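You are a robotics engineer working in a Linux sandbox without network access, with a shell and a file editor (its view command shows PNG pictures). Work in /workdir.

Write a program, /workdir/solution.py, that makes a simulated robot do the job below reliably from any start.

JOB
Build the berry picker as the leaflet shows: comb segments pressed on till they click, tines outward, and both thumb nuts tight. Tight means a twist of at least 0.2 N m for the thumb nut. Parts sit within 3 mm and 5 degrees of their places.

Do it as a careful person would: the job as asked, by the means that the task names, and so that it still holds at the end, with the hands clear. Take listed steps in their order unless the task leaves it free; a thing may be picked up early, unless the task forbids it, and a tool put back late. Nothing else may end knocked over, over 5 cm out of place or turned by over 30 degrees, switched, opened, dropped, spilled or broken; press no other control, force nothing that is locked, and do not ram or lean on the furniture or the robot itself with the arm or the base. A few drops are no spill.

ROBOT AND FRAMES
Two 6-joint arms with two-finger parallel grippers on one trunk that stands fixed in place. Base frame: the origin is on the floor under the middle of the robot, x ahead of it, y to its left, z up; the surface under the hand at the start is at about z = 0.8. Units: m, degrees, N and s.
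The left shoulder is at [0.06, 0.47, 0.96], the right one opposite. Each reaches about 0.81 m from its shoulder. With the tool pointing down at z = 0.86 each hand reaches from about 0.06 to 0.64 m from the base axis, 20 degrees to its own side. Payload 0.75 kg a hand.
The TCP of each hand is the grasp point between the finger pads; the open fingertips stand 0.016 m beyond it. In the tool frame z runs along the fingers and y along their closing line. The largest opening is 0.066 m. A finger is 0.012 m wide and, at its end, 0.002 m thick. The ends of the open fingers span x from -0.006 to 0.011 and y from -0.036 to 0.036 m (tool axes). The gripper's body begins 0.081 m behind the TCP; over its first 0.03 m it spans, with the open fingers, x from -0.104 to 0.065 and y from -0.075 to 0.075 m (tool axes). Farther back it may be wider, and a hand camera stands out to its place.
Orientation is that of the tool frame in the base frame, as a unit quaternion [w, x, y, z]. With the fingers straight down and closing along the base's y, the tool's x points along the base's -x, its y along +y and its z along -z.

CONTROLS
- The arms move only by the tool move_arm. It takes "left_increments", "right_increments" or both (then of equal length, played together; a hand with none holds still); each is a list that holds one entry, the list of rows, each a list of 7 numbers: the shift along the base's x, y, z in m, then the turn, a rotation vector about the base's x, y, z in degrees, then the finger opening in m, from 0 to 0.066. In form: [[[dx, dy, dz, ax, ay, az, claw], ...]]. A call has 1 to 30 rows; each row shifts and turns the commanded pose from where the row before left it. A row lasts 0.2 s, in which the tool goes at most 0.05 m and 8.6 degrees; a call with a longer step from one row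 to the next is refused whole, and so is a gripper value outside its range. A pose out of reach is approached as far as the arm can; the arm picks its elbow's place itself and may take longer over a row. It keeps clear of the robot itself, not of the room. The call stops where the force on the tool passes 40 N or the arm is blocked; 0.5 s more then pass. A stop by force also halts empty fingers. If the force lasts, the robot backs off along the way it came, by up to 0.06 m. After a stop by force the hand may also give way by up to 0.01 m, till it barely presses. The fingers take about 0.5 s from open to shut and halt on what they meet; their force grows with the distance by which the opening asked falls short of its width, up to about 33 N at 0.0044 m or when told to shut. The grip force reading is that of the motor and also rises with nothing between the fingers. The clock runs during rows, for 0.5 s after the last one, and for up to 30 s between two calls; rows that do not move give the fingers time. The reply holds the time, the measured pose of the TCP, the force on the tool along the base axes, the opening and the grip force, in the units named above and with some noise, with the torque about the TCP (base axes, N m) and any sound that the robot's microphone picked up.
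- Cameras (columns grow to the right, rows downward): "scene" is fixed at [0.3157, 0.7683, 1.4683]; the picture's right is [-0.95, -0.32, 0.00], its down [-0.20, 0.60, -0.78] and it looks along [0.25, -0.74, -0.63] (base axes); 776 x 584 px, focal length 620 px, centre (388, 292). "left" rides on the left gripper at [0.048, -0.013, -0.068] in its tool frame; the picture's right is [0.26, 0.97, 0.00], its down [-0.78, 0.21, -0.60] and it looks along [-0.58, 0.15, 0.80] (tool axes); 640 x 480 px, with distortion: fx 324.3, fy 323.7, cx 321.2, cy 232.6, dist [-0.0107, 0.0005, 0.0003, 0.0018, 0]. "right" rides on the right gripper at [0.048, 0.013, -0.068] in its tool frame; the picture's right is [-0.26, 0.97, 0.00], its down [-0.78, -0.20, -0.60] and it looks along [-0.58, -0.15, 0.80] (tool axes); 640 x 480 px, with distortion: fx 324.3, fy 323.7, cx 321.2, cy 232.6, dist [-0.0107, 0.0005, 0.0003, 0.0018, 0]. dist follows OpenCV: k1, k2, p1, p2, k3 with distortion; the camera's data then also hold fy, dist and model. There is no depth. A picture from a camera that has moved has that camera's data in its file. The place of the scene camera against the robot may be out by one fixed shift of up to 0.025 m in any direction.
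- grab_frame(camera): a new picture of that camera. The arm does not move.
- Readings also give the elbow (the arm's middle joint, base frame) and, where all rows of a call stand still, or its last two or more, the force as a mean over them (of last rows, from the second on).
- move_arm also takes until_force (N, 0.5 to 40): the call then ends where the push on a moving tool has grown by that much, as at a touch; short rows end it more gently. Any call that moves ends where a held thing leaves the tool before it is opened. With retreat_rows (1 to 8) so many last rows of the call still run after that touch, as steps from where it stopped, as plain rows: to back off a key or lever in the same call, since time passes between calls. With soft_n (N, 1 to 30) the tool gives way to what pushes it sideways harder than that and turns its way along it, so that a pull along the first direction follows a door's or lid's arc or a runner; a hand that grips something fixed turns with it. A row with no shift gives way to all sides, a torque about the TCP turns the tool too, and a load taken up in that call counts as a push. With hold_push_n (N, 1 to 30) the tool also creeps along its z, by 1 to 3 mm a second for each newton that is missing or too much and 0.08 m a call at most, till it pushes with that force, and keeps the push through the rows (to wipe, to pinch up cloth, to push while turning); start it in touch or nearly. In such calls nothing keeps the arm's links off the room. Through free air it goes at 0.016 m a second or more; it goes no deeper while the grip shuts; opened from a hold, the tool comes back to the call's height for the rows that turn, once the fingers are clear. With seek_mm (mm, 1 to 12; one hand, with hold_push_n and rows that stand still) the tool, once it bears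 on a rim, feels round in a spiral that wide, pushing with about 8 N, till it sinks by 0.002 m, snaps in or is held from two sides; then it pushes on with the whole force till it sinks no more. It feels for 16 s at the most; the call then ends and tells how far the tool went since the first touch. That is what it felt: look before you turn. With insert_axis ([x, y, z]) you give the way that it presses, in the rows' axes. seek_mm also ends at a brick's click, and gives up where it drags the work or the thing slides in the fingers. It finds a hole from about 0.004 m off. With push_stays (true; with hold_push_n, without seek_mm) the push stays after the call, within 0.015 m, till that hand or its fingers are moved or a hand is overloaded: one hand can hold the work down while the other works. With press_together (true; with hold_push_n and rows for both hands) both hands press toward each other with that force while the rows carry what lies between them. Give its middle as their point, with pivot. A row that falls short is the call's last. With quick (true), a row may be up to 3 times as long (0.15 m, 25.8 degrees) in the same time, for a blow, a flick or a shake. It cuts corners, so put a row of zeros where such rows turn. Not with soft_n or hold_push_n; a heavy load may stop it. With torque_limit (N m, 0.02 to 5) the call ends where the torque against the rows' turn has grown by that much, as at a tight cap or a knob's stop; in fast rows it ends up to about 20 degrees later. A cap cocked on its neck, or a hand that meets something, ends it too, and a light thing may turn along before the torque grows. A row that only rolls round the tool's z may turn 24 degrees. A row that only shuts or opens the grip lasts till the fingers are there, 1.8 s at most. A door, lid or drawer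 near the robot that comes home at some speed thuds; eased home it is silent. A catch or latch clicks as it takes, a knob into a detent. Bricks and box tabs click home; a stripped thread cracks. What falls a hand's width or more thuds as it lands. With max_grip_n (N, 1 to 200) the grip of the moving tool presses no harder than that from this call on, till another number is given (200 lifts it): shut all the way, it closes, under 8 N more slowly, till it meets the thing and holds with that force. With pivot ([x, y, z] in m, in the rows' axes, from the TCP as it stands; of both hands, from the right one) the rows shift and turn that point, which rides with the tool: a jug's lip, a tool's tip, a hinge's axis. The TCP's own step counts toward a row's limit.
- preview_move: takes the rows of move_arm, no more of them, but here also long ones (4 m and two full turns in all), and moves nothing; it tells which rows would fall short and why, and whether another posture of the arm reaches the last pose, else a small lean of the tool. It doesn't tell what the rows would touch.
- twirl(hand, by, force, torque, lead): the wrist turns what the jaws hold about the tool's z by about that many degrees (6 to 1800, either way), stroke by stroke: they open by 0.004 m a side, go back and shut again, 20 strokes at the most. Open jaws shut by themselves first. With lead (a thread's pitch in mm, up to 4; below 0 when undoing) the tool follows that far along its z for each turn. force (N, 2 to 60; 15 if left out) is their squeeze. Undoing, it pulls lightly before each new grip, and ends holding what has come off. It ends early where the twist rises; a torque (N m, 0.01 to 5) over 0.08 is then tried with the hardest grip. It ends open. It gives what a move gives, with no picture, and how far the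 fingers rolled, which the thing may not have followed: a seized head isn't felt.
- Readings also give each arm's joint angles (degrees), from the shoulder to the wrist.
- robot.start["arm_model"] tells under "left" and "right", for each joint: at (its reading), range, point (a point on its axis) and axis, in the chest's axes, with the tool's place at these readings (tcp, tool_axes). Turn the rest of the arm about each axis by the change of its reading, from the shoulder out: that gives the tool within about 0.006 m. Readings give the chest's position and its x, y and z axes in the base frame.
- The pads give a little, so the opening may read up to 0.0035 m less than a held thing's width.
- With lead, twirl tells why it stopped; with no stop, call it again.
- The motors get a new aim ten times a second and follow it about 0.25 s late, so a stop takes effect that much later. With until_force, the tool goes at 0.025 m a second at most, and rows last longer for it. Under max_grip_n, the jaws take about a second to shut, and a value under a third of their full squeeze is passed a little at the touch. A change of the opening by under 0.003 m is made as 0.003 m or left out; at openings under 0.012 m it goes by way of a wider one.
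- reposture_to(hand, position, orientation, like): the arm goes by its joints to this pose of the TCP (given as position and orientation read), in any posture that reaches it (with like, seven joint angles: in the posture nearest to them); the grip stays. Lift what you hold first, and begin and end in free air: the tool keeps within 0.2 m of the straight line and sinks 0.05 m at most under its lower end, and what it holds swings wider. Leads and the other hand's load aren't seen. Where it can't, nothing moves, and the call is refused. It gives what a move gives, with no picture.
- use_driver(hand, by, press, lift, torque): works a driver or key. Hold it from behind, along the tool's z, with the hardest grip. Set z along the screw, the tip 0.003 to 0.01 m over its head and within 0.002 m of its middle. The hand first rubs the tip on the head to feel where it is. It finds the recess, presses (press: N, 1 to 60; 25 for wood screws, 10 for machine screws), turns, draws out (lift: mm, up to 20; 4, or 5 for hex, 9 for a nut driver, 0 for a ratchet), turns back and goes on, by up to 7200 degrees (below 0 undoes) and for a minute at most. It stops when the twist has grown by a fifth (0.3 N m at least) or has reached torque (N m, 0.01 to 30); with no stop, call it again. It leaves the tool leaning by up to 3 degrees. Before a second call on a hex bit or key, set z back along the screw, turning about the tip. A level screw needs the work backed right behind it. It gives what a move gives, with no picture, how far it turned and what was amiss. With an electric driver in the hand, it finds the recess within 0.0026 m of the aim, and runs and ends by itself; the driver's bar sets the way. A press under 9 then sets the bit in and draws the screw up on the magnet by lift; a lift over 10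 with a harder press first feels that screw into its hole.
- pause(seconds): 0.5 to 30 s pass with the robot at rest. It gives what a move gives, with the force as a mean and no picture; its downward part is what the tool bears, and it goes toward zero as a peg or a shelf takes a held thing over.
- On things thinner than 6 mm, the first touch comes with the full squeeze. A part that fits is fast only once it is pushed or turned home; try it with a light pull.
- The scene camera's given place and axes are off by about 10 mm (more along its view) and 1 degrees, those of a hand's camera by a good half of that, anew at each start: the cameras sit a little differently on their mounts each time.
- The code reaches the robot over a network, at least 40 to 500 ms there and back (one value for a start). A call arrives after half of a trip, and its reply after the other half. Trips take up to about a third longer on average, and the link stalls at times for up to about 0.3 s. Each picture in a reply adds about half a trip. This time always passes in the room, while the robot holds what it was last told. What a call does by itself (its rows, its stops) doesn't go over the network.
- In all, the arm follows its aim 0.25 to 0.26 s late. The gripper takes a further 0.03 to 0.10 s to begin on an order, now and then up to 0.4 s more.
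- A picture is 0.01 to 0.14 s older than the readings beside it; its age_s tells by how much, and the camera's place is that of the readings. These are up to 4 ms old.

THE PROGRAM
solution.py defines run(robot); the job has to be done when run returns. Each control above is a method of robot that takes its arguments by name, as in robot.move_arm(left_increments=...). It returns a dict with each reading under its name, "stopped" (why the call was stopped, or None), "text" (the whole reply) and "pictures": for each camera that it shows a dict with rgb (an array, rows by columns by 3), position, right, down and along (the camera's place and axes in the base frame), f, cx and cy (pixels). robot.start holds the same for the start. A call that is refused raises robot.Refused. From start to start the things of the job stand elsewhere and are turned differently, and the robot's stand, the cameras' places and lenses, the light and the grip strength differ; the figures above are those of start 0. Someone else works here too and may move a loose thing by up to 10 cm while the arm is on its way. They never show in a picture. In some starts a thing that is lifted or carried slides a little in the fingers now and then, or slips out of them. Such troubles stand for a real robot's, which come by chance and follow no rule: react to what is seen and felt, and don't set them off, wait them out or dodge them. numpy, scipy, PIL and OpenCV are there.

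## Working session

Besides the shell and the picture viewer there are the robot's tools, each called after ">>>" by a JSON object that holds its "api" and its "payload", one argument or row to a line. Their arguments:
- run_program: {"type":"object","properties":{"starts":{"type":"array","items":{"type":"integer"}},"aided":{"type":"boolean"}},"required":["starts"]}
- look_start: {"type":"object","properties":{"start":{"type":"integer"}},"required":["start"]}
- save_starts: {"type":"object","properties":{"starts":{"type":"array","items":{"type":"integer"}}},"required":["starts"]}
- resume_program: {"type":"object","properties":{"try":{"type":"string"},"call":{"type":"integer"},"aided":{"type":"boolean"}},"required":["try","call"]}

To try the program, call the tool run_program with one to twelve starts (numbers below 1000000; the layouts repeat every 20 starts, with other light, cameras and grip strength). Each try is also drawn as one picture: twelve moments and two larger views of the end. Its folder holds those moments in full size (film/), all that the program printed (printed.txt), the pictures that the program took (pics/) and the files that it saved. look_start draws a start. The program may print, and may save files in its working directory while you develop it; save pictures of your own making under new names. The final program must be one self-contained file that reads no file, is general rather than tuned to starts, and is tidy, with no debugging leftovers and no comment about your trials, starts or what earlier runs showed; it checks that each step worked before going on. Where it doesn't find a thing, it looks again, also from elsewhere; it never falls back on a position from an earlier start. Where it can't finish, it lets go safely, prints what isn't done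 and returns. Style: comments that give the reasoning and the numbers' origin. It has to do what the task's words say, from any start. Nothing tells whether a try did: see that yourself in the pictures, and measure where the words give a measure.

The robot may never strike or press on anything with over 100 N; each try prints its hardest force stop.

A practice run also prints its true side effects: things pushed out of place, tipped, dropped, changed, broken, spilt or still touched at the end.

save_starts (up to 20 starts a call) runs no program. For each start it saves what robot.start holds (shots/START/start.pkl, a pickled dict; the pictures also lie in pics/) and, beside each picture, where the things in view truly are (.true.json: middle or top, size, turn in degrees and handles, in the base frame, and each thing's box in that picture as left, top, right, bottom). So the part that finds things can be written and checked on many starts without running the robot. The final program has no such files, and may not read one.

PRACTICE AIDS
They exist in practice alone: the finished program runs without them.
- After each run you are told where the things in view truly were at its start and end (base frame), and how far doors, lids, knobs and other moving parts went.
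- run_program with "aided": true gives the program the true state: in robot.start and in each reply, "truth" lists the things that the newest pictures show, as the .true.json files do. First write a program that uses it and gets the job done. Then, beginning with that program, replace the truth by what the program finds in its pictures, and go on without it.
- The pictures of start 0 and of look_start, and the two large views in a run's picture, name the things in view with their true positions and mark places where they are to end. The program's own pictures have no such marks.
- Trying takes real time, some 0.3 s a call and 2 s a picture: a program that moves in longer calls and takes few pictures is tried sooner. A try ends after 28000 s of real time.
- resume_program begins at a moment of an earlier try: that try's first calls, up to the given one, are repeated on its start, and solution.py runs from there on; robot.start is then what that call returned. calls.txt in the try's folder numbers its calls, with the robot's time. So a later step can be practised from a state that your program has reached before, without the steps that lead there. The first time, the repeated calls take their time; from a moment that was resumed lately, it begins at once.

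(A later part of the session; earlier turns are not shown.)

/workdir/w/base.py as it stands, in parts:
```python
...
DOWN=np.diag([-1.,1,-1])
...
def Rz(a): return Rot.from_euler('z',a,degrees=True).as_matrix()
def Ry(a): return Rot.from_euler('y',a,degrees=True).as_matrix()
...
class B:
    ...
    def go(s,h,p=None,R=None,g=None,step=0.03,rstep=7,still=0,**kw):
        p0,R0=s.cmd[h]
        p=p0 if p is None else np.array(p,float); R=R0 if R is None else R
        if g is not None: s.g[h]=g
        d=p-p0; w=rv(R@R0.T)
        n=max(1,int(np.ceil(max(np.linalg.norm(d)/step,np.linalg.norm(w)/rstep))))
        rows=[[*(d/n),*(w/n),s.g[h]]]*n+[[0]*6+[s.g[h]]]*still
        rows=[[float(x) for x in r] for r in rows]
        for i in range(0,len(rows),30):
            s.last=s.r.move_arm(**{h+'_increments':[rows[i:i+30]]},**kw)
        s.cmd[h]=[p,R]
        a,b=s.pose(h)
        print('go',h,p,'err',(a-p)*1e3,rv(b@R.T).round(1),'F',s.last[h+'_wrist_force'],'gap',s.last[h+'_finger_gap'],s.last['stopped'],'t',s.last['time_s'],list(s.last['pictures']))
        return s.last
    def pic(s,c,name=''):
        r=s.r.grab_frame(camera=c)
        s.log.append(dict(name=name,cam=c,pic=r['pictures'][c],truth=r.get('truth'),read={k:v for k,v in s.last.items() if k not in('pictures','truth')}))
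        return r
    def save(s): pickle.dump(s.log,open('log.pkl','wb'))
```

>>> {"api": "run_program", "payload": {
  "starts": [0],
  "aided": true
}}

```text
start 0: the program ran to its end; ended at 8 s after 11 calls; force stops 0; side effects: none; picture: runs/002_start0/film.png
truly, at the start (base frame, m): clamp bar middle [0.485, -0.265, 0.829], turned -90.0 degrees; picker side middle [0.555, 0.285, 0.852], turned -90.0 degrees; picker side middle [0.555, 0.225, 0.852], turned -90.0 degrees; picker back middle [0.605, -0.245, 0.852], turned -90.0 degrees; berry gate middle [0.555, -0.245, 0.847], turned -90.0 degrees; handle plate middle [0.376, -0.284, 0.84], turned -143.0 degrees; comb segment middle [0.368, 0.363, 0.824], turned 119.0 degrees; comb segment middle [0.375, -0.052, 0.824], turned -13.0 degrees; comb segment middle [0.403, 0.235, 0.824], turned 78.0 degrees; comb segment middle [0.464, 0.13, 0.824], turned -113.0 degrees; comb segment middle [0.347, 0.122, 0.824], turned 79.0 degrees; thumb nut middle [0.295, -0.163, 0.823], turned -102.0 degrees; thumb nut middle [0.521, -0.095, 0.823], turned -1.0 degrees; picker floor middle [0.475, 0.005, 0.862], turned -90.0 degrees; picker work board middle [0.495, 0.005, 0.807], turned -90.0 degrees; side wall block middle [0.565, 0.255, 0.824], turned 0.0 degrees
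truly, at the end (base frame, m): clamp bar middle [0.485, -0.265, 0.829], turned -90.0 degrees; picker side middle [0.555, 0.285, 0.852], turned -90.0 degrees; picker side middle [0.555, 0.225, 0.852], turned -90.0 degrees; picker back middle [0.605, -0.245, 0.852], turned -90.0 degrees; berry gate middle [0.555, -0.245, 0.847], turned -90.0 degrees; handle plate middle [0.376, -0.284, 0.84], turned -143.0 degrees; comb segment middle [0.368, 0.363, 0.824], turned 119.0 degrees; comb segment middle [0.375, -0.052, 0.824], turned -13.0 degrees; comb segment middle [0.403, 0.235, 0.824], turned 78.0 degrees; comb segment middle [0.464, 0.13, 0.824], turned -113.0 degrees; comb segment middle [0.347, 0.122, 0.824], turned 79.0 degrees; thumb nut middle [0.295, -0.163, 0.823], turned -102.0 degrees; thumb nut middle [0.521, -0.095, 0.823], turned -1.0 degrees; side wall block middle [0.565, 0.255, 0.824], turned 0.0 degrees; picker leaflet middle [0.833, 0.224, 0.967], turned -91.0 degrees; picker floor middle [0.475, 0.005, 0.862], turned -90.0 degrees
lt': 0, 'foot_top_z': [0.821, 0.883]}, {'name': 'picker side', 'centre': [0.555, 0.225, 0.852], 'size': [0.013, 0.13, 0.062], 'yaw': -90.0, 'tilt': 0, 'foot_top_z': [0.821, 0.883]}, {'name': 'picker back', 'centre': [0.605, -0.245, 0.852], 'size': [0.108, 0.012, 0.062], 'yaw': -90.0, 'tilt': 0, 'foot_top_z': [0.821, 0.883]}, {'name': 'berry gate', 'centre': [0.555, -0.245, 0.847], 'size': [0.134, 0.008, 0.052], 'yaw': -90.0, 'tilt': 0, 'foot_top_z': [0.821, 0.873]}, {'name': 'handle plate', 'centre': [0.376, -0.284, 0.84], 'size': [0.136, 0.107, 0.051], 'yaw': -143.0, 'tilt': 0, 'foot_top_z': [0.815, 0.866]}, {'name': 'comb segment', 'centre': [0.497, 0.362, 0.824], 'size': [0.017, 0.099, 0.018], 'yaw': 112.0, 'tilt': 0, 'foot_top_z':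 [0.815, 0.833]}, {'name': 'comb segment', 'centre': [0.368, 0.363, 0.824], 'size': [0.017, 0.099, 0.018], 'yaw': 119.0, 'tilt': 0, 'foot_top_z': [0.815, 0.833]}, {'name': 'comb segment', 'centre': [0.375, -0.052, 0.824], 'size': [0.017, 0.099, 0.018], 'yaw': -13.0, 'tilt': 0, 'foot_top_z': [0.815, 0.833]}, {'name': 'comb segment', 'centre': [0.403, 0.235, 0.824], 'size': [0.017, 0.099, 0.018], 'yaw': 78.0, 'tilt': 0, 'foot_top_z': [0.815, 0.833]}, {'name': 'comb segment', 'centre': [0.464, 0.13, 0.824], 'size': [0.017, 0.099, 0.018], 'yaw': -113.0, 'tilt': 0, 'foot_top_z': [0.815, 0.833]}, {'name': 'comb segment', 'centre': [0.347, 0.122, 0.824], 'size': [0.017, 0.099, 0.018], 'yaw': 79.0, 'tilt': 0, 'foot_top_z': [0.815, 0.833]}, {'name': 'thumb nut', 'centre': [0.295, -0.163, 0.823], 'size': [0.026, 0.026, 0.016], 'yaw': -102.0, 'tilt': 0, 'foot_top_z': [0.815, 0.831]}, {'name': 'thumb nut', 'centre': [0.521, -0.095, 0.823], 'size': [0.026, 0.026, 0.016], 'yaw': -1.0, 'tilt': 0, 'foot_top_z': [0.815, 0.831]}, {'name': 'side wall block', 'centre': [0.565, 0.255, 0.824], 'size': [0.09, 0.104, 0.018], 'yaw': 0.0, 'tilt': 0, 'foot_top_z': [0.815, 0.833]}, {'name': 'picker floor', 'centre': [0.475, 0.005, 0.862], 'size': [0.136, 0.13, 0.094], 'yaw': -90.0, 'tilt': 0, 'foot_top_z': [0.815, 0.909]}]
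go left [0.6  0.16 1.05] err [-7.2 -2.7 -3.3] [-0.1  2.  -0.5] F [-8.2, 3.5, -1.4] gap 0.0659 None t 3.9 []
go left [0.66 0.2  1.05] err [-64.6 -41.8  -3. ] [-0.1  1.5 -0.5] F [0.8, -2.2, 2.2] gap 0.0659 None t 5.2 []
go left [0.66 0.12 1.05] err [-64.7  38.3  -4. ] [-0.1  1.6 -0.5] F [-6.7, 4.0, -1.2] gap 0.0659 None t 6.4 []
go left [0.66 0.04 1.05] err [-64.6 117.7  -4.6] [-0.1  1.6 -0.5] F [-6.3, 3.6, 0.6] gap 0.0659 None t 7.6 []
```

```bash
cd /workdir; ls -R runs/002_start0 | head -50; cut -c1-400 runs/002_start0/printed.txt; cat runs/002_start0/calls.txt | cut -c1-300
```

```text
runs/002_start0:
calls.txt
film
film.png
log.pkl
pics
printed.txt
solution.py

runs/002_start0/film:
00_0s.png
01_0s.png
02_5s.png
03_5s.png
04_5s.png
05_5s.png
06_8s.png
07_8s.png
08_8s.png
09_8s.png
10_8s.png
11_8s.png

runs/002_start0/pics:
000_left.json
000_left.png
000_right.json
000_right.png
000_scene.json
000_scene.png
002_left.json
002_left.png
004_left.json
004_left.png
007_left.json
007_left.png
009_left.json
009_left.png
011_left.json
011_left.png
012_scene.json
012_scene.png
/workdir/runs/002_start0 ['.link', 'solution.py', 'printed.txt', 'pics'] True 2
go left [0.5  0.16 1.05] err [-0.1  0.7 -2.6] [-0.5  0.8  0.3] F [-15.7, 10.3, -7.8] gap 0.0659 None t 2.0 []
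time_s: 2.0
left_position: [0.4999, 0.1607, 1.0474]
left_orientation: [0.08, 0.127, 0.989, -0.016]
left_wrist_force: [-15.7, 10.3, -7.8]
left_moment: [-0.04, -0.1, 0.15]
left_finger_gap: 0.0659
left_gripper_force: 0.0
left_joint angles: [36.2, 33.1, 0.0, 44.2, -2.9, 93.7, 21.1]
left_elbow: [0.233, 0.3439, 1.179]
right_position: [0.3117, -0.1679, 1.0825]
right_orientation: [-0.007, -0.001, 1.0, -0.009]
right_wrist_force: [-0.4, -1.5, -1.8]
right_moment: [0.12, -0.03, 0.04]
right_finger_gap: 0.0659
right_gripper_force: 0.3
right_joint angles: [50.2, 7.8, 0.0, 75.9, 0.0, 97.6, 50.0]
right_elbow: [0.124, -0.3939, 1.2491]
left joints allow a turn about the tool's z of: [190.0, -150.0]
chest position: [0.0001, -0.0001, 0.9601]
chest axes: [[1.0, 0.0, 0.0], [0.0, 1.0, 0.0], [0.0, 0.0, 1.0]] dict_keys(['stopped', 'text', 'time_s', 'left_position', 'left_orientation', 'left_wrist_force', 'left_moment', 'left_finger_gap', 'left_gripper_force', 'left_joint angles', 'left_elbow', 'right_position', 'right_orientation', 'right_wrist_force', 'right_moment', 'right_finger_gap', 'right_gripper_force', 'right_joint angles', 'right_
taken dict_keys(['stopped', 'text', 'taken', 'truth', 'pictures']) [{'name': 'clamp bar', 'centre': [0.485, -0.265, 0.829], 'size': [0.136, 0.02, 0.028], 'yaw': -90.0, 'tilt': 0, 'foot_top_z': [0.815, 0.843]}, {'name': 'picker side', 'centre': [0.555, 0.285, 0.852], 'size': [0.013, 0.13, 0.062], 'yaw': -90.0, 'tilt': 0, 'foot_top_z': [0.821, 0.883]}, {'name': 'picker side', 'centre': [0.555, 0.225
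go left [0.6  0.16 1.05] err [-7.2 -2.7 -3.3] [-0.1  2.  -0.5] F [-8.2, 3.5, -1.4] gap 0.0659 None t 3.9 []
go left [0.66 0.2  1.05] err [-64.6 -41.8  -3. ] [-0.1  1.5 -0.5] F [0.8, -2.2, 2.2] gap 0.0659 None t 5.2 []
go left [0.66 0.12 1.05] err [-64.7  38.3  -4. ] [-0.1  1.6 -0.5] F [-6.7, 4.0, -1.2] gap 0.0659 None t 6.4 []
go left [0.66 0.04 1.05] err [-64.6 117.7  -4.6] [-0.1  1.6 -0.5] F [-6.3, 3.6, 0.6] gap 0.0659 None t 7.6 []
1 2.0 s move_arm
2 2.3 s grab_frame
3 3.9 s move_arm
4 4.2 s grab_frame
5 5.2 s move_arm
6 5.4 s grab_frame
7 6.4 s move_arm
8 6.6 s grab_frame
9 7.6 s move_arm
10 7.8 s grab_frame
11 8.1 s grab_frame
```

```bash
cd /workdir; python3 -c "
import pickle,cv2,numpy as np
L=pickle.load(open('runs/002_start0/log.pkl','rb'))
print(L[2]['read']['text'][-600:]); print(L[2]['read'].keys()); print([t for t in L[1]['truth'] if 'leaf' in t['name']])
a=[cv2.imread('runs/002_start0/pics/%s.png'%n) for n in ('004_left','012_scene')]
cv2.imwrite('w/a.png',np.hstack([cv2.resize(a[0][::-1,::-1],(779,584)),a[1]]))
"
```

```text
nd out of reach, approached as far as the arm can: row 1 (row 1: the arm is stretched; short by 0.021 m and 0.0 degrees)
right_position: [0.3117, -0.1679, 1.0825]
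right_orientation: [-0.007, -0.001, 1.0, -0.009]
right_wrist_force: [-1.8, -2.0, -1.8]
right_moment: [0.1, -0.04, 0.07]
right_finger_gap: 0.0659
right_gripper_force: 0.1
right_joint angles: [50.2, 7.8, 0.0, 75.9, 0.0, 97.6, 50.0]
right_elbow: [0.124, -0.3939, 1.2491]
left joints allow a turn about the tool's z of: [190.0, -160.0]
chest position: [0.0001, -0.0001, 0.9601]
chest axes: [[1.0, 0.0, 0.0], [0.0, 1.0, 0.0], [0.0, 0.0, 1.0]]
dict_keys(['stopped', 'text', 'time_s', 'left_position', 'left_orientation', 'left_wrist_force', 'left_moment', 'left_finger_gap', 'left_gripper_force', 'left_joint angles', 'left_elbow', 'left hand out of reach, approached as far as the arm can', 'right_position', 'right_orientation', 'right_wrist_force', 'right_moment', 'right_finger_gap', 'right_gripper_force', 'right_joint angles', 'right_elbow', "left joints allow a turn about the tool's z of", 'chest position', 'chest axes'])
[{'name': 'picker leaflet', 'centre': [0.833, 0.224, 0.967], 'size': [0.42, 0.193, 0.265], 'yaw': -91.0, 'tilt': 0, 'foot_top_z': [0.834, 1.099]}]
```

View /workdir/w/a.png

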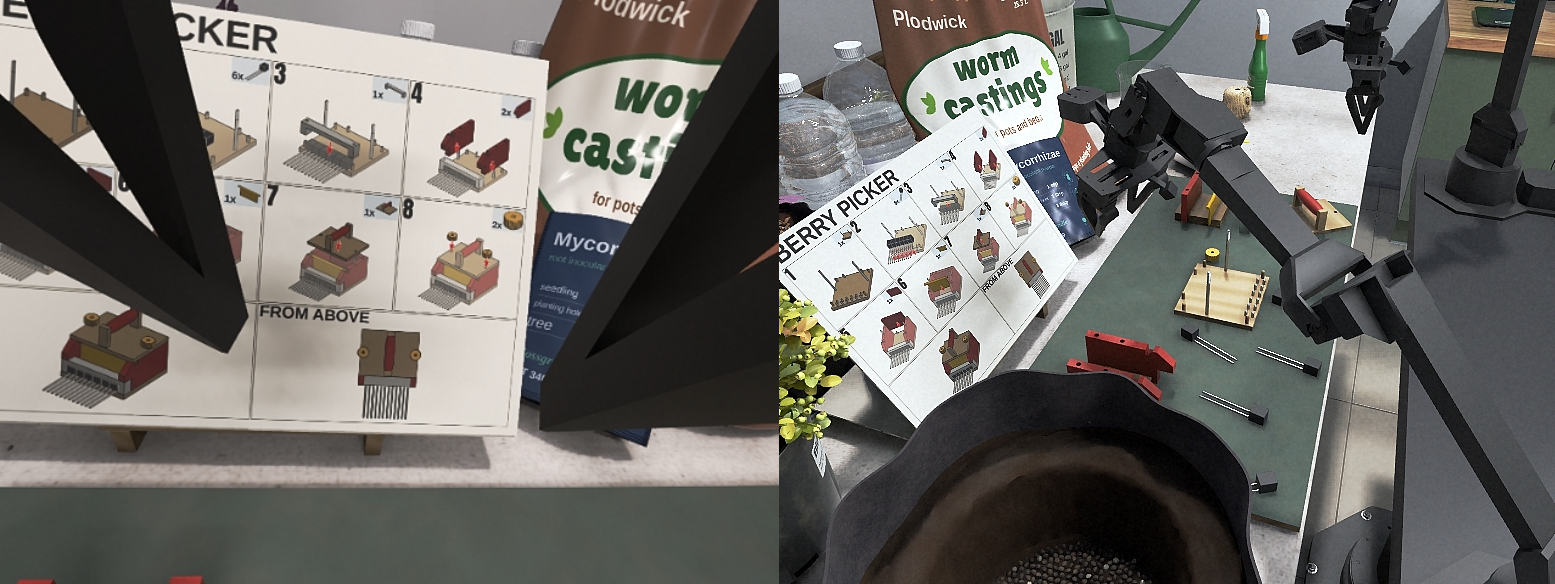

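```bash
cd /workdir; sed -i "s/s.last\['time_s'\],list(s.last\['pictures'\]))/s.last['time_s'],[v for k,v in s.last.items() if 'reach' in k])/" w/base.py; cat w/base.py > solution.py; cat >> solution.py <<'E'
def run(robot):
    b=B(robot)
    b.go('left',[0.42,0.25,1.10],Rz(-30)@Ry(-30)@DOWN)
    b.go('left',None,Rz(-30)@Ry(-30)@DOWN@Rz(178))
    H=Ry(-88)@DOWN@Rz(178)
    b.go('left',[0.62,0.25,1.08],Rz(-10)@H); b.pic('left')
    for y,z,x in [(0.36,1.07,0.80),(0.27,1.07,0.80),(0.18,1.07,0.79),(0.10,1.07,0.76),(0.10,1.0,0.75),(0.18,1.0,0.77),(0.27,1.0,0.77),(0.36,1.0,0.77),(0.33,0.98,0.72),(0.15,0.98,0.72)]:
        b.go('left',[x,y,z],Rz(-10 if y>0.2 else -20)@H); b.pic('left')
    b.save()
E
```

```text
(no output)
```

>>> {"api": "run_program", "payload": {
  "starts": [0]
}}

```text
start 0: the program ran to its end; ended at 30 s after 24 calls; force stops 0; side effects: picker side1 is still touched; picture: runs/003_start0/film.png
truly, at the start (base frame, m): clamp bar middle [0.485, -0.265, 0.829], turned -90.0 degrees; picker side middle [0.555, 0.285, 0.852], turned -90.0 degrees; picker side middle [0.555, 0.225, 0.852], turned -90.0 degrees; picker back middle [0.605, -0.245, 0.852], turned -90.0 degrees; berry gate middle [0.555, -0.245, 0.847], turned -90.0 degrees; handle plate middle [0.376, -0.284, 0.84], turned -143.0 degrees; comb segment middle [0.368, 0.363, 0.824], turned 119.0 degrees; comb segment middle [0.375, -0.052, 0.824], turned -13.0 degrees; comb segment middle [0.403, 0.235, 0.824], turned 78.0 degrees; comb segment middle [0.464, 0.13, 0.824], turned -113.0 degrees; comb segment middle [0.347, 0.122, 0.824], turned 79.0 degrees; thumb nut middle [0.295, -0.163, 0.823], turned -102.0 degrees; thumb nut middle [0.521, -0.095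, 0.823], turned -1.0 degrees; picker floor middle [0.475, 0.005, 0.862], turned -90.0 degrees; picker work board middle [0.495, 0.005, 0.807], turned -90.0 degrees; side wall block middle [0.565, 0.255, 0.824], turned 0.0 degrees
truly, at the end (base frame, m): clamp bar middle [0.485, -0.265, 0.829], turned -90.0 degrees; picker side middle [0.569, 0.199, 0.853], turned -132.0 degrees; picker side middle [0.531, 0.157, 0.852], turned -132.0 degrees; picker back middle [0.605, -0.245, 0.852], turned -90.0 degrees; berry gate middle [0.555, -0.245, 0.847], turned -90.0 degrees; handle plate middle [0.376, -0.284, 0.84], turned -143.0 degrees; comb segment middle [0.368, 0.363, 0.824], turned 119.0 degrees; comb segment middle [0.375, -0.052, 0.824], turned -13.0 degrees; comb segment middle [0.403, 0.235, 0.824], turned 78.0 degrees; comb segment middle [0.464, 0.13, 0.824], turned -113.0 degrees; comb segment middle [0.347, 0.122, 0.824], turned 79.0 degrees; thumb nut middle [0.295, -0.163, 0.823], turned -102.0 degrees; thumb nut middle [0.521, -0.095, 0.823], turned -1.0 degrees; picker leaflet middle [0.833, 0.224, 0.967], turned -91.0 degrees; picker leaflet stand middle [0.828, 0.225, 0.817], turned -90.0 degrees; side wall block middle [0.558, 0.173, 0.824], turned -42.0 degrees
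go left [0.42 0.25 1.1 ] err [ 0.3 -2.4 -0.5] [-0.2  1.  -0.4] F [7.6, -6.5, 4.3] gap 0.0659 None t 2.0 []
go left [0.42 0.25 1.1 ] err [1.6 2.2 1.5] [1.7 1.9 1.5] F [0.7, -0.9, 1.5] gap 0.0659 None t 8.0 []
go left [0.62 0.25 1.08] err [-6.3 -1.  -3.1] [0.9 3.  0.6] F [-9.3, 3.5, 0.2] gap 0.0659 None t 10.6 []
go left [0.8  0.36 1.07] err [-1.  -3.8 -8.2] [0.6 3.2 1.5] F [-19.4, 0.0, -0.9] gap 0.0659 None t 13.5 []
go left [0.8  0.27 1.07] err [-1.3 -2.5 -7.9] [1.5 2.5 0.7] F [-9.2, 2.2, 7.9] gap 0.0659 None t 15.3 []
go left [0.79 0.18 1.07] err [ 0.   0.4 -7.4] [1.6 2.6 1.7] F [-9.6, 12.8, 5.8] gap 0.0659 None t 17.1 []
go left [0.76 0.1  1.07] err [  5.4  13.1 -10.1] [1.2 2.8 1. ] F [-3.5, 8.3, 5.4] gap 0.0659 None t 18.8 ['row 3 (row 3: the arm is stretched; short by 0.018 m and 0.0 degrees)']
go left [0.75 0.1  1.  ] err [  6.5  18.2 -25. ] [1.4 3.4 0.9] F [13.3, -3.3, -9.3] gap 0.0659 None t 20.5 []
go left [0.77 0.18 1.  ] err [  5.2  17.2 -25.6] [1.3 3.8 1.1] F [21.9, -7.2, -5.5] gap 0.0659 None t 22.2 []
go left [0.77 0.27 1.  ] err [  3.9  14.  -23.2] [0.9 3.8 0.5] F [17.8, -3.3, -5.1] gap 0.0659 None t 24.1 []
go left [0.77 0.36 1.  ] err [  6.   -6.7 -21.8] [0.7 4.1 1.8] F [15.4, -2.2, -5.5] gap 0.0659 None t 25.7 ['row 3 (row 3: joint 4 at its end (1 is at the shoulder); short by 0.021 m and 1.0 degrees)']
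go left [0.72 0.33 0.98] err [  5.3  -3.6 -18.2] [0.7 4.1 1.9] F [14.0, -2.5, -5.6] gap 0.0659 None t 27.3 []
go left [0.72 0.15 0.98] err [ 3.9  1.2 -6.4] [1.4 2.5 2.4] F [-12.7, 8.4, 1.2] gap 0.0659 None t 29.8 []
```

```bash
cd /workdir; python3 -c "
import pickle,cv2,numpy as np
L=pickle.load(open('runs/003_start0/log.pkl','rb'))
a=[np.ascontiguousarray(l['pic']['rgb'][::-1,::-1,::-1]) for l in L]
a=[np.ascontiguousarray(l['pic']['rgb'][:,:,::-1]) for l in L]
for i,x in enumerate(a): cv2.imwrite(f'w/lf{i}.png',x)
cv2.imwrite('w/a.png',np.vstack([np.hstack([a[1],a[2]]),np.hstack([a[3],a[4]])]))
"
```

```text
(no output)
```

View /workdir/w/a.png

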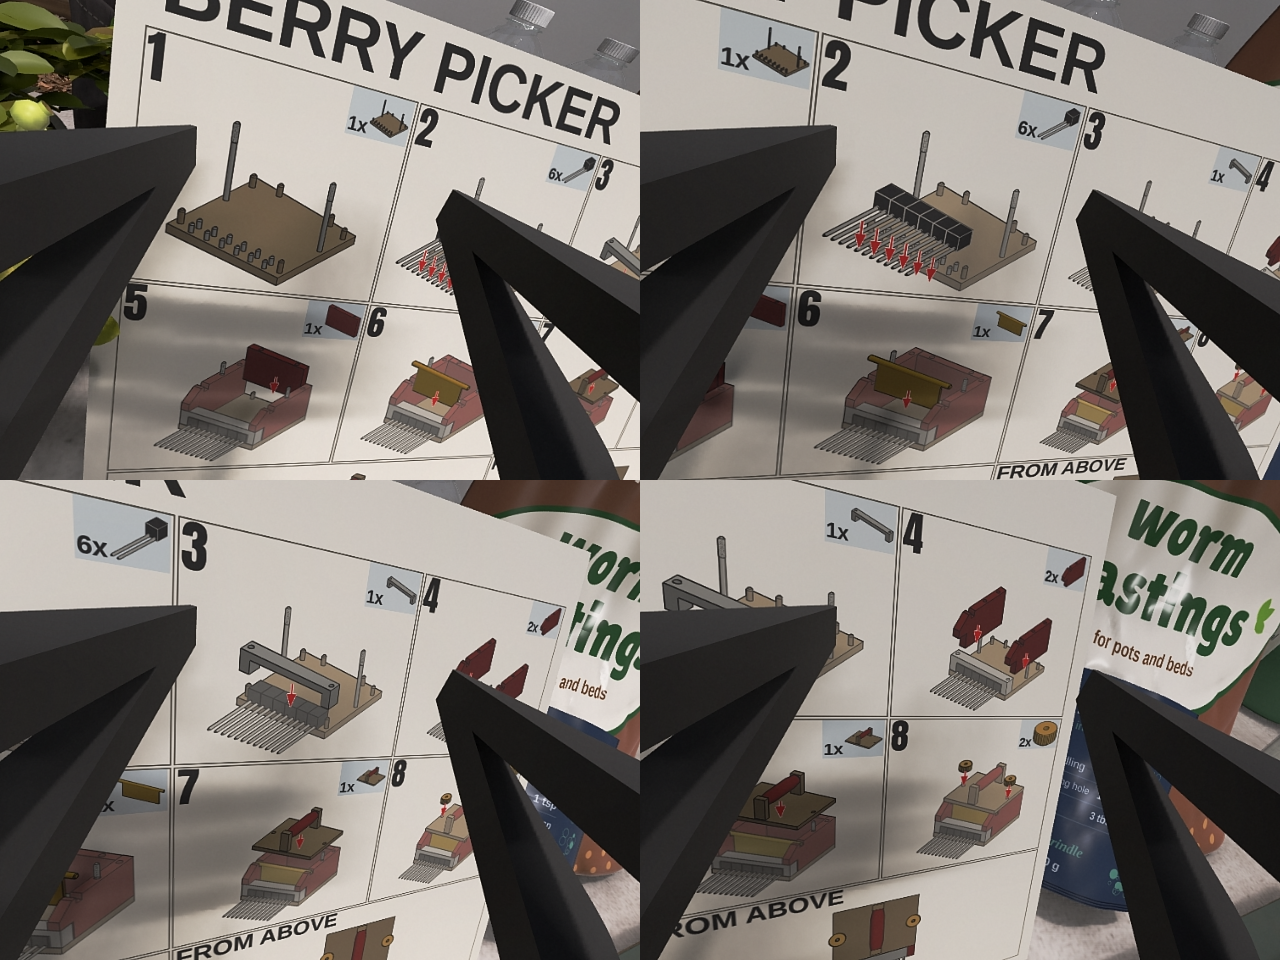

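```bash
cd /workdir; python3 -c "
import pickle,cv2,numpy as np
a=[cv2.imread(f'w/lf{i}.png') for i in range(11)]
cv2.imwrite('w/a.png',np.vstack([np.hstack([a[5],a[6]]),np.hstack([a[7],a[8]])]))
"
```

```text
(no output)
```

View /workdir/w/a.png

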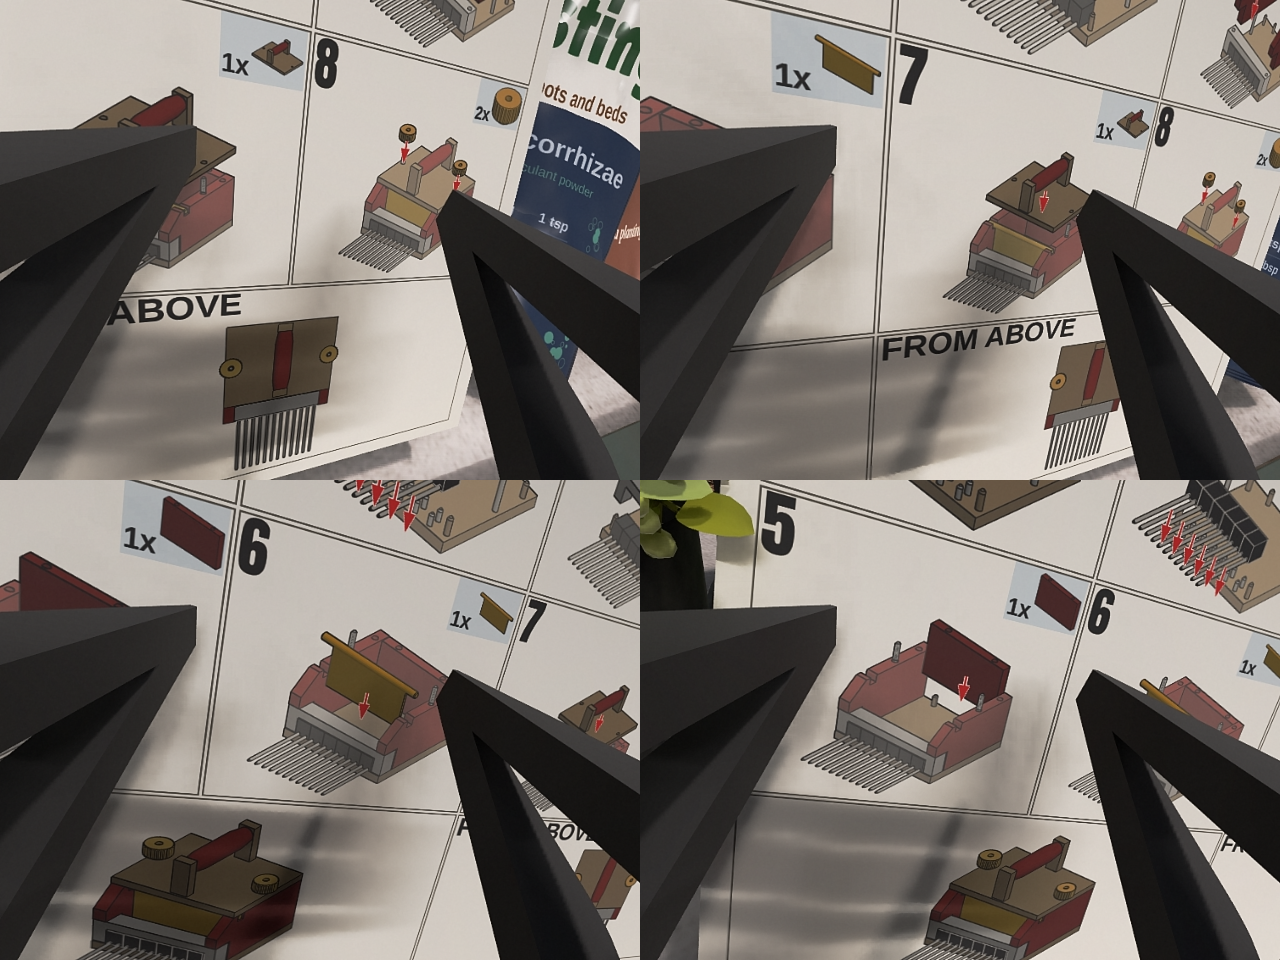

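```bash
cd /workdir; cat >> w/base.py <<'E'
SH={'left':np.array([0.06,0.47,0.96]),'right':np.array([0.06,-0.47,0.96])}
CAMP={'left':np.array([0.048,-0.013,-0.068]),'right':np.array([0.048,0.013,-0.068])}
def reach(h,p,R): return np.linalg.norm(np.array(p)-0.2*R[:,2]-SH[h])
def lean(h,p,yaw,mx=0.585):
    d=np.array(p)-SH[h]; az=np.degrees(np.arctan2(d[1],d[0]))
    for t in range(0,60,1):
        R=Rz(az)@Ry(-t)@Rz(-az)@Rz(yaw)@DOWN
        if reach(h,p,R)<mx: break
    return R
def view(b,h,T,yaw,z,name='',k=0.45):
    # TCP at height z, set back so that T shows above the picture's centre
    T=np.array(T); R=Rz(yaw)@DOWN
    for i in range(4):
        d=R@np.array([-k,0.15*(1 if h=='left' else -1)*k/0.72,1.]); 
        c=T-d*((z-T[2]+(R@CAMP[h])[2])/-d[2]); p=c-R@CAMP[h]
        R=lean(h,p,yaw)
    a=Rot.from_matrix(b.cmd[h][1]@DOWN).as_euler('zyx',degrees=True)[0]
    if abs(a-yaw)>150: b.go(h,None,lean(h,b.cmd[h][0],(a+yaw)/2),rstep=8.4)
    b.go(h,p,R,rstep=8.4,still=2); b.pic(h,name)
E
cat w/base.py > solution.py; cat >> solution.py <<'E'
def run(robot):
    b=B(robot)
    b.go('right',[0.25,-0.33,1.08])
    F=np.array([0.425,0.005,0.823])
    for yaw in (0,-45,-90,-135,45,90):
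        view(b,'left',F,yaw,0.955,'floor')
    view(b,'left',F+[-0.05,0.03,0],0,0.88,'studs',k=0.6)
    view(b,'left',F+[-0.05,-0.03,0],-20,0.88,'studs',k=0.6)
    b.go('left',[0.33,0.1,0.98])
    for yaw in (-30,0,45,90,-90,-130):
        view(b,'left',F+[0.08,0.25,0.03],yaw,0.95,'sides')
    b.go('left',[0.35,0.2,0.98])
    for yaw in (-130,-90,-20,40,90):
        view(b,'left',F+[-0.032,0.247,0.0],yaw,0.88,'comb')
    b.go('left',[0.25,0.33,1.05],DOWN)
    for yaw in (0,45,90,135,-45,-90):
        view(b,'right',F,yaw,0.955,'floor')
    for yaw in (-90,-45,0,45,90,135):
        view(b,'right',F+[0.105,-0.25,0.03],yaw,0.95,'back')
    for yaw in (135,90,45,0,-45,-90):
        view(b,'right',F+[-0.089,-0.3,0.01],yaw,0.93,'handle')
    for yaw in (-45,0,60):
        view(b,'right',F+[-0.088,-0.192,0.0],yaw,0.89,'nut')
    b.go('right',b.cmd['right'][0]+[0,0,0.06])
    T=[t for t in b.pic('scene')['truth'] if t['name']=='clamp bar']
    if T:
      for yaw in (90,45,0,-45):
        view(b,'right',T[0]['centre'],yaw,0.93,'bar')
    b.save()
E
```

```text
(no output)
```

>>> {"api": "run_program", "payload": {
  "starts": [7],
  "aided": true
}}

```text
start 7: the program ran to its end; ended at 134 s after 97 calls; force stops 0; side effects: none; picture: runs/004_start7/film.png
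truly, at the start (base frame, m): clamp bar middle [0.444, -0.353, 0.822], turned -104.0 degrees; picker side middle [0.505, 0.285, 0.852], turned -90.0 degrees; picker side middle [0.505, 0.225, 0.852], turned -90.0 degrees; picker back middle [0.555, -0.245, 0.852], turned -90.0 degrees; berry gate middle [0.505, -0.245, 0.847], turned -90.0 degrees; handle plate middle [0.336, -0.295, 0.84], turned 88.0 degrees; comb segment middle [0.38, 0.375, 0.824], turned -113.0 degrees; comb segment middle [0.302, 0.319, 0.824], turned 87.0 degrees; comb segment middle [0.393, 0.252, 0.824], turned 21.0 degrees; comb segment middle [0.477, 0.137, 0.824], turned 48.0 degrees; comb segment middle [0.289, 0.205, 0.824], turned -78.0 degrees; comb segment middle [0.31, 0.114, 0.824], turned -146.0 degrees; thumb nut middle [0.337, -0.187, 0.823], turned 14.0 degrees; thumb nut middle [0.258, 0.012, 0.823], turned -90.0 degrees; picker floor middle [0.425, 0.005, 0.862], turned -90.0 degrees; picker work board middle [0.445, 0.005, 0.807], turned -90.0 degrees
truly, at the end (base frame, m): clamp bar middle [0.444, -0.353, 0.822], turned -104.0 degrees; picker side middle [0.505, 0.285, 0.852], turned -90.0 degrees; picker side middle [0.505, 0.225, 0.852], turned -90.0 degrees; picker back middle [0.555, -0.245, 0.852], turned -90.0 degrees; berry gate middle [0.505, -0.245, 0.847], turned -90.0 degrees; handle plate middle [0.336, -0.295, 0.84], turned 88.0 degrees; comb segment middle [0.38, 0.375, 0.824], turned -113.0 degrees; comb segment middle [0.302, 0.319, 0.824], turned 87.0 degrees; comb segment middle [0.393, 0.252, 0.824], turned 21.0 degrees; comb segment middle [0.477, 0.137, 0.824], turned 48.0 degrees; comb segment middle [0.289, 0.205, 0.824], turned -78.0 degrees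; comb segment middle [0.31, 0.114, 0.824], turned -146.0 degrees; thumb nut middle [0.337, -0.187, 0.823], turned 14.0 degrees; thumb nut middle [0.258, 0.012, 0.823], turned -90.0 degrees; back wall block middle [0.53, -0.245, 0.824], turned -90.0 degrees; potting scoop middle [0.635, -0.47, 0.821], turned -28.0 degrees
 err [-3.5688 -2.35   -3.1   ] [-1.5  0.4 -0.5] F [-13.1, -7.8, -3.2] gap 0.066 None t 87.1 []
go right [ 0.5132 -0.2247  0.95  ] err [ -0.6841  -3.5072 -11.6   ] [-1.1  0.7 -0.9] F [14.2, 7.8, 1.2] gap 0.066 None t 89.6 []
go right [ 0.5038 -0.2425  0.95  ] err [ -2.65    -0.0688 -10.6   ] [-0.2  1.  -0. ] F [12.7, 7.2, 0.9] gap 0.066 None t 92.0 []
go right [ 0.5097 -0.2618  0.95  ] err [ -1.8928   0.3159 -10.2   ] [ 0.2  1.8 -0.4] F [12.5, 6.2, -1.0] gap 0.066 None t 94.5 []
go right [ 0.5275 -0.2712  0.95  ] err [-4.2313 -0.35   -1.3   ] [ 0.2  2.2 -0.2] F [-13.1, -5.3, -2.2] gap 0.066 None t 97.0 []
go right [ 0.5468 -0.2653  0.95  ] err [-3.6159 -1.2928 -2.3   ] [-0.5  2.6 -0.5] F [-14.7, -6.2, -2.8] gap 0.066 None t 99.4 []
go right [ 0.3528 -0.3153  0.93  ] err [ 0.1841 -2.6928 -0.7   ] [-0.8  2.6  0.1] F [9.1, 2.8, -1.2] gap 0.066 None t 102.1 []
go right [ 0.3335 -0.3213  0.93  ] err [-0.6312 -2.95   -0.2   ] [0.2 1.9 0.3] F [7.5, 1.8, 0.2] gap 0.066 None t 104.6 []
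go right [ 0.3157 -0.3118  0.93  ] err [-0.5928 -1.7841  1.2   ] [0.7 1.  0.2] F [7.9, 3.5, -0.8] gap 0.066 None t 107.0 []
go right [ 0.3097 -0.2925  0.93  ] err [-3.35   -4.2688  0.9   ] [0.3 0.1 0. ] F [-0.6, -1.6, -1.2] gap 0.066 None t 109.5 []
go right [ 0.3192 -0.2747  0.93  ] err [-3.3841 -4.1072  1.3   ] [-0.6 -0.2  0.2] F [-6.0, -5.1, -2.2] gap 0.066 None t 112.0 []
go right [ 0.3385 -0.2687  0.93  ] err [-4.9687 -1.55    1.8   ] [-1.6 -0.2  0.5] F [-5.9, -5.3, -1.8] gap 0.066 None t 114.5 []
go right [ 0.3277 -0.1782  0.89  ] err [-2.6413 -5.5725 -0.1   ] [-0.9 -0.7 -0.9] F [-5.2, -7.4, 1.1] gap 0.066 None t 116.9 []
go right [ 0.3242 -0.1873  0.89  ] err [-3.05   -1.7562 -3.7   ] [-0.3  0.1 -0.1] F [6.3, 7.3, -1.8] gap 0.066 None t 119.4 []
go right [ 0.3309 -0.1982  0.89  ] err [-3.6227 -1.9863 -3.5   ] [-0.   1.4 -0.3] F [3.2, 4.7, -2.8] gap 0.066 None t 122.2 []
go right [ 0.3309 -0.1982  0.95  ] err [-5.1227 -2.7863 -8.4   ] [-0.3  1.9  0. ] F [0.9, 0.6, -5.0] gap 0.066 None t 123.5 []
go right [ 0.4405 -0.3842  0.93  ] err [-4.7 -0.7  1.1] [ 0.7  2.  -0.3] F [-8.6, -1.2, -1.1] gap 0.066 None t 126.4 []
go right [ 0.4195 -0.3726  0.93  ] err [-2.1634 -3.4131 -2.8   ] [ 1.   1.4 -0.1] F [9.4, 2.3, -0.4] gap 0.066 None t 128.8 []
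go right [ 0.4128 -0.3495  0.93  ] err [-1.7 -3.1 -2.4] [0.5 0.5 0.2] F [10.0, 1.8, -0.2] gap 0.066 None t 131.3 []
go right [ 0.4244 -0.3285  0.93  ] err [-4.6131 -4.0366  0.7   ] [-0.4 -0.3  0.3] F [-9.5, -3.0, -2.5] gap 0.066 None t 133.8 []
```

```bash
cd /workdir; cat > w/mont.py <<'E'
import pickle,cv2,numpy as np,sys
L=pickle.load(open(sys.argv[1],'rb'))
idx=[int(i) for i in sys.argv[2].split(',')]
a=[np.ascontiguousarray(L[i]['pic']['rgb'][:480,:640,::-1]) for i in idx]
for i,x in zip(idx,a): cv2.putText(x,str(i),(5,470),0,0.8,(0,255,255),2)
n=2 if len(a)<=4 else 3
while len(a)%n: a.append(a[0]*0)
cv2.imwrite('w/a.png',np.vstack([np.hstack(a[i:i+n]) for i in range(0,len(a),n)]))
print([(i,l['name']) for i,l in enumerate(L)])
E
python3 w/mont.py runs/004_start7/log.pkl 0,2,6,7
```

```text
[(0, 'floor'), (1, 'floor'), (2, 'floor'), (3, 'floor'), (4, 'floor'), (5, 'floor'), (6, 'studs'), (7, 'studs'), (8, 'sides'), (9, 'sides'), (10, 'sides'), (11, 'sides'), (12, 'sides'), (13, 'sides'), (14, 'comb'), (15, 'comb'), (16, 'comb'), (17, 'comb'), (18, 'comb'), (19, 'floor'), (20, 'floor'), (21, 'floor'), (22, 'floor'), (23, 'floor'), (24, 'floor'), (25, 'back'), (26, 'back'), (27, 'back'), (28, 'back'), (29, 'back'), (30, 'back'), (31, 'handle'), (32, 'handle'), (33, 'handle'), (34, 'handle'), (35, 'handle'), (36, 'handle'), (37, 'nut'), (38, 'nut'), (39, 'nut'), (40, ''), (41, 'bar'), (42, 'bar'), (43, 'bar'), (44, 'bar')]
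```

View /workdir/w/a.png

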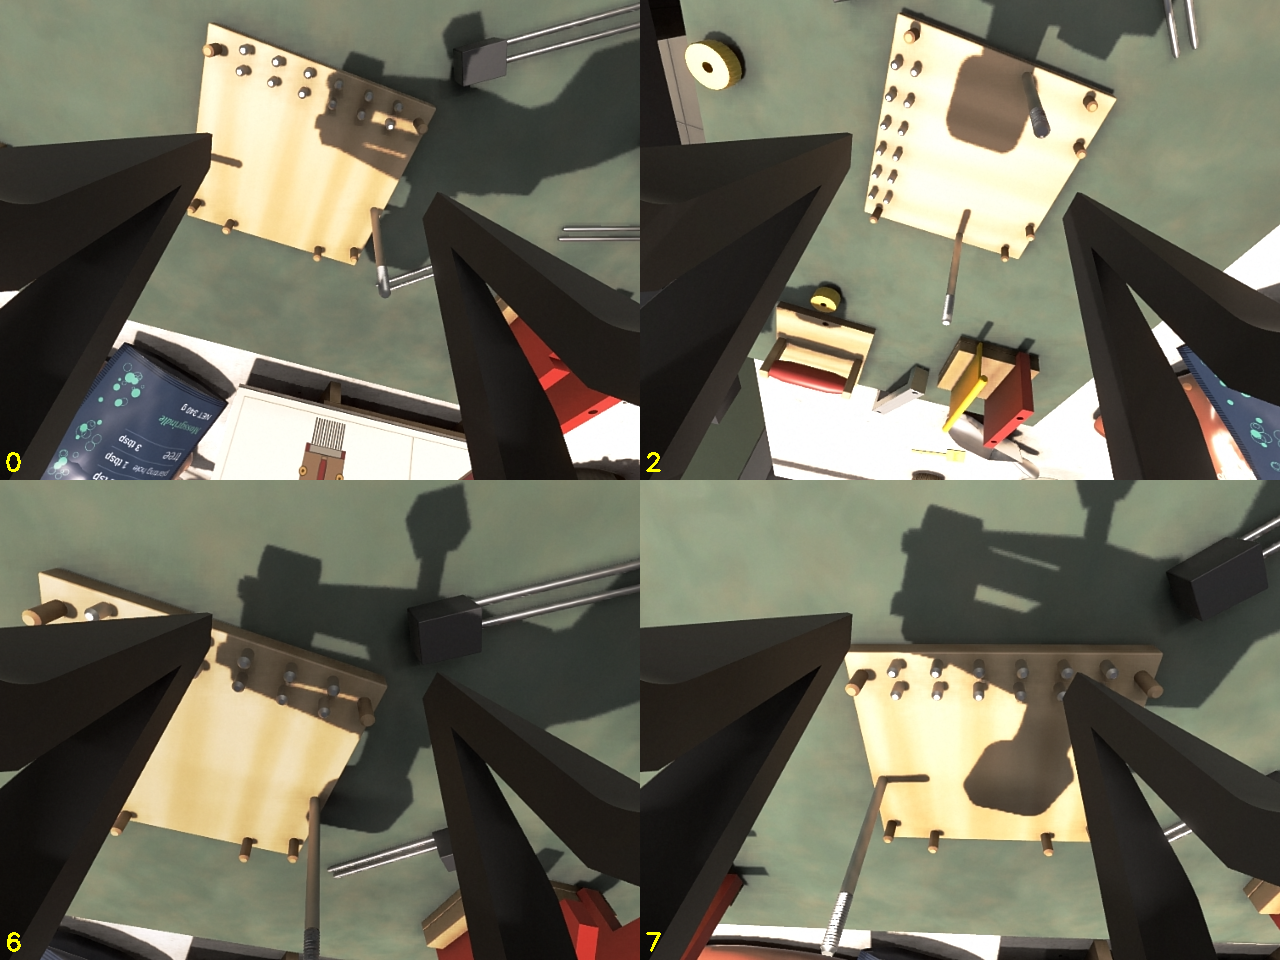

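```bash
cd /workdir; python3 w/mont.py runs/004_start7/log.pkl 8,10,11,12,14,16 >/dev/null
```

```text
(no output)
```

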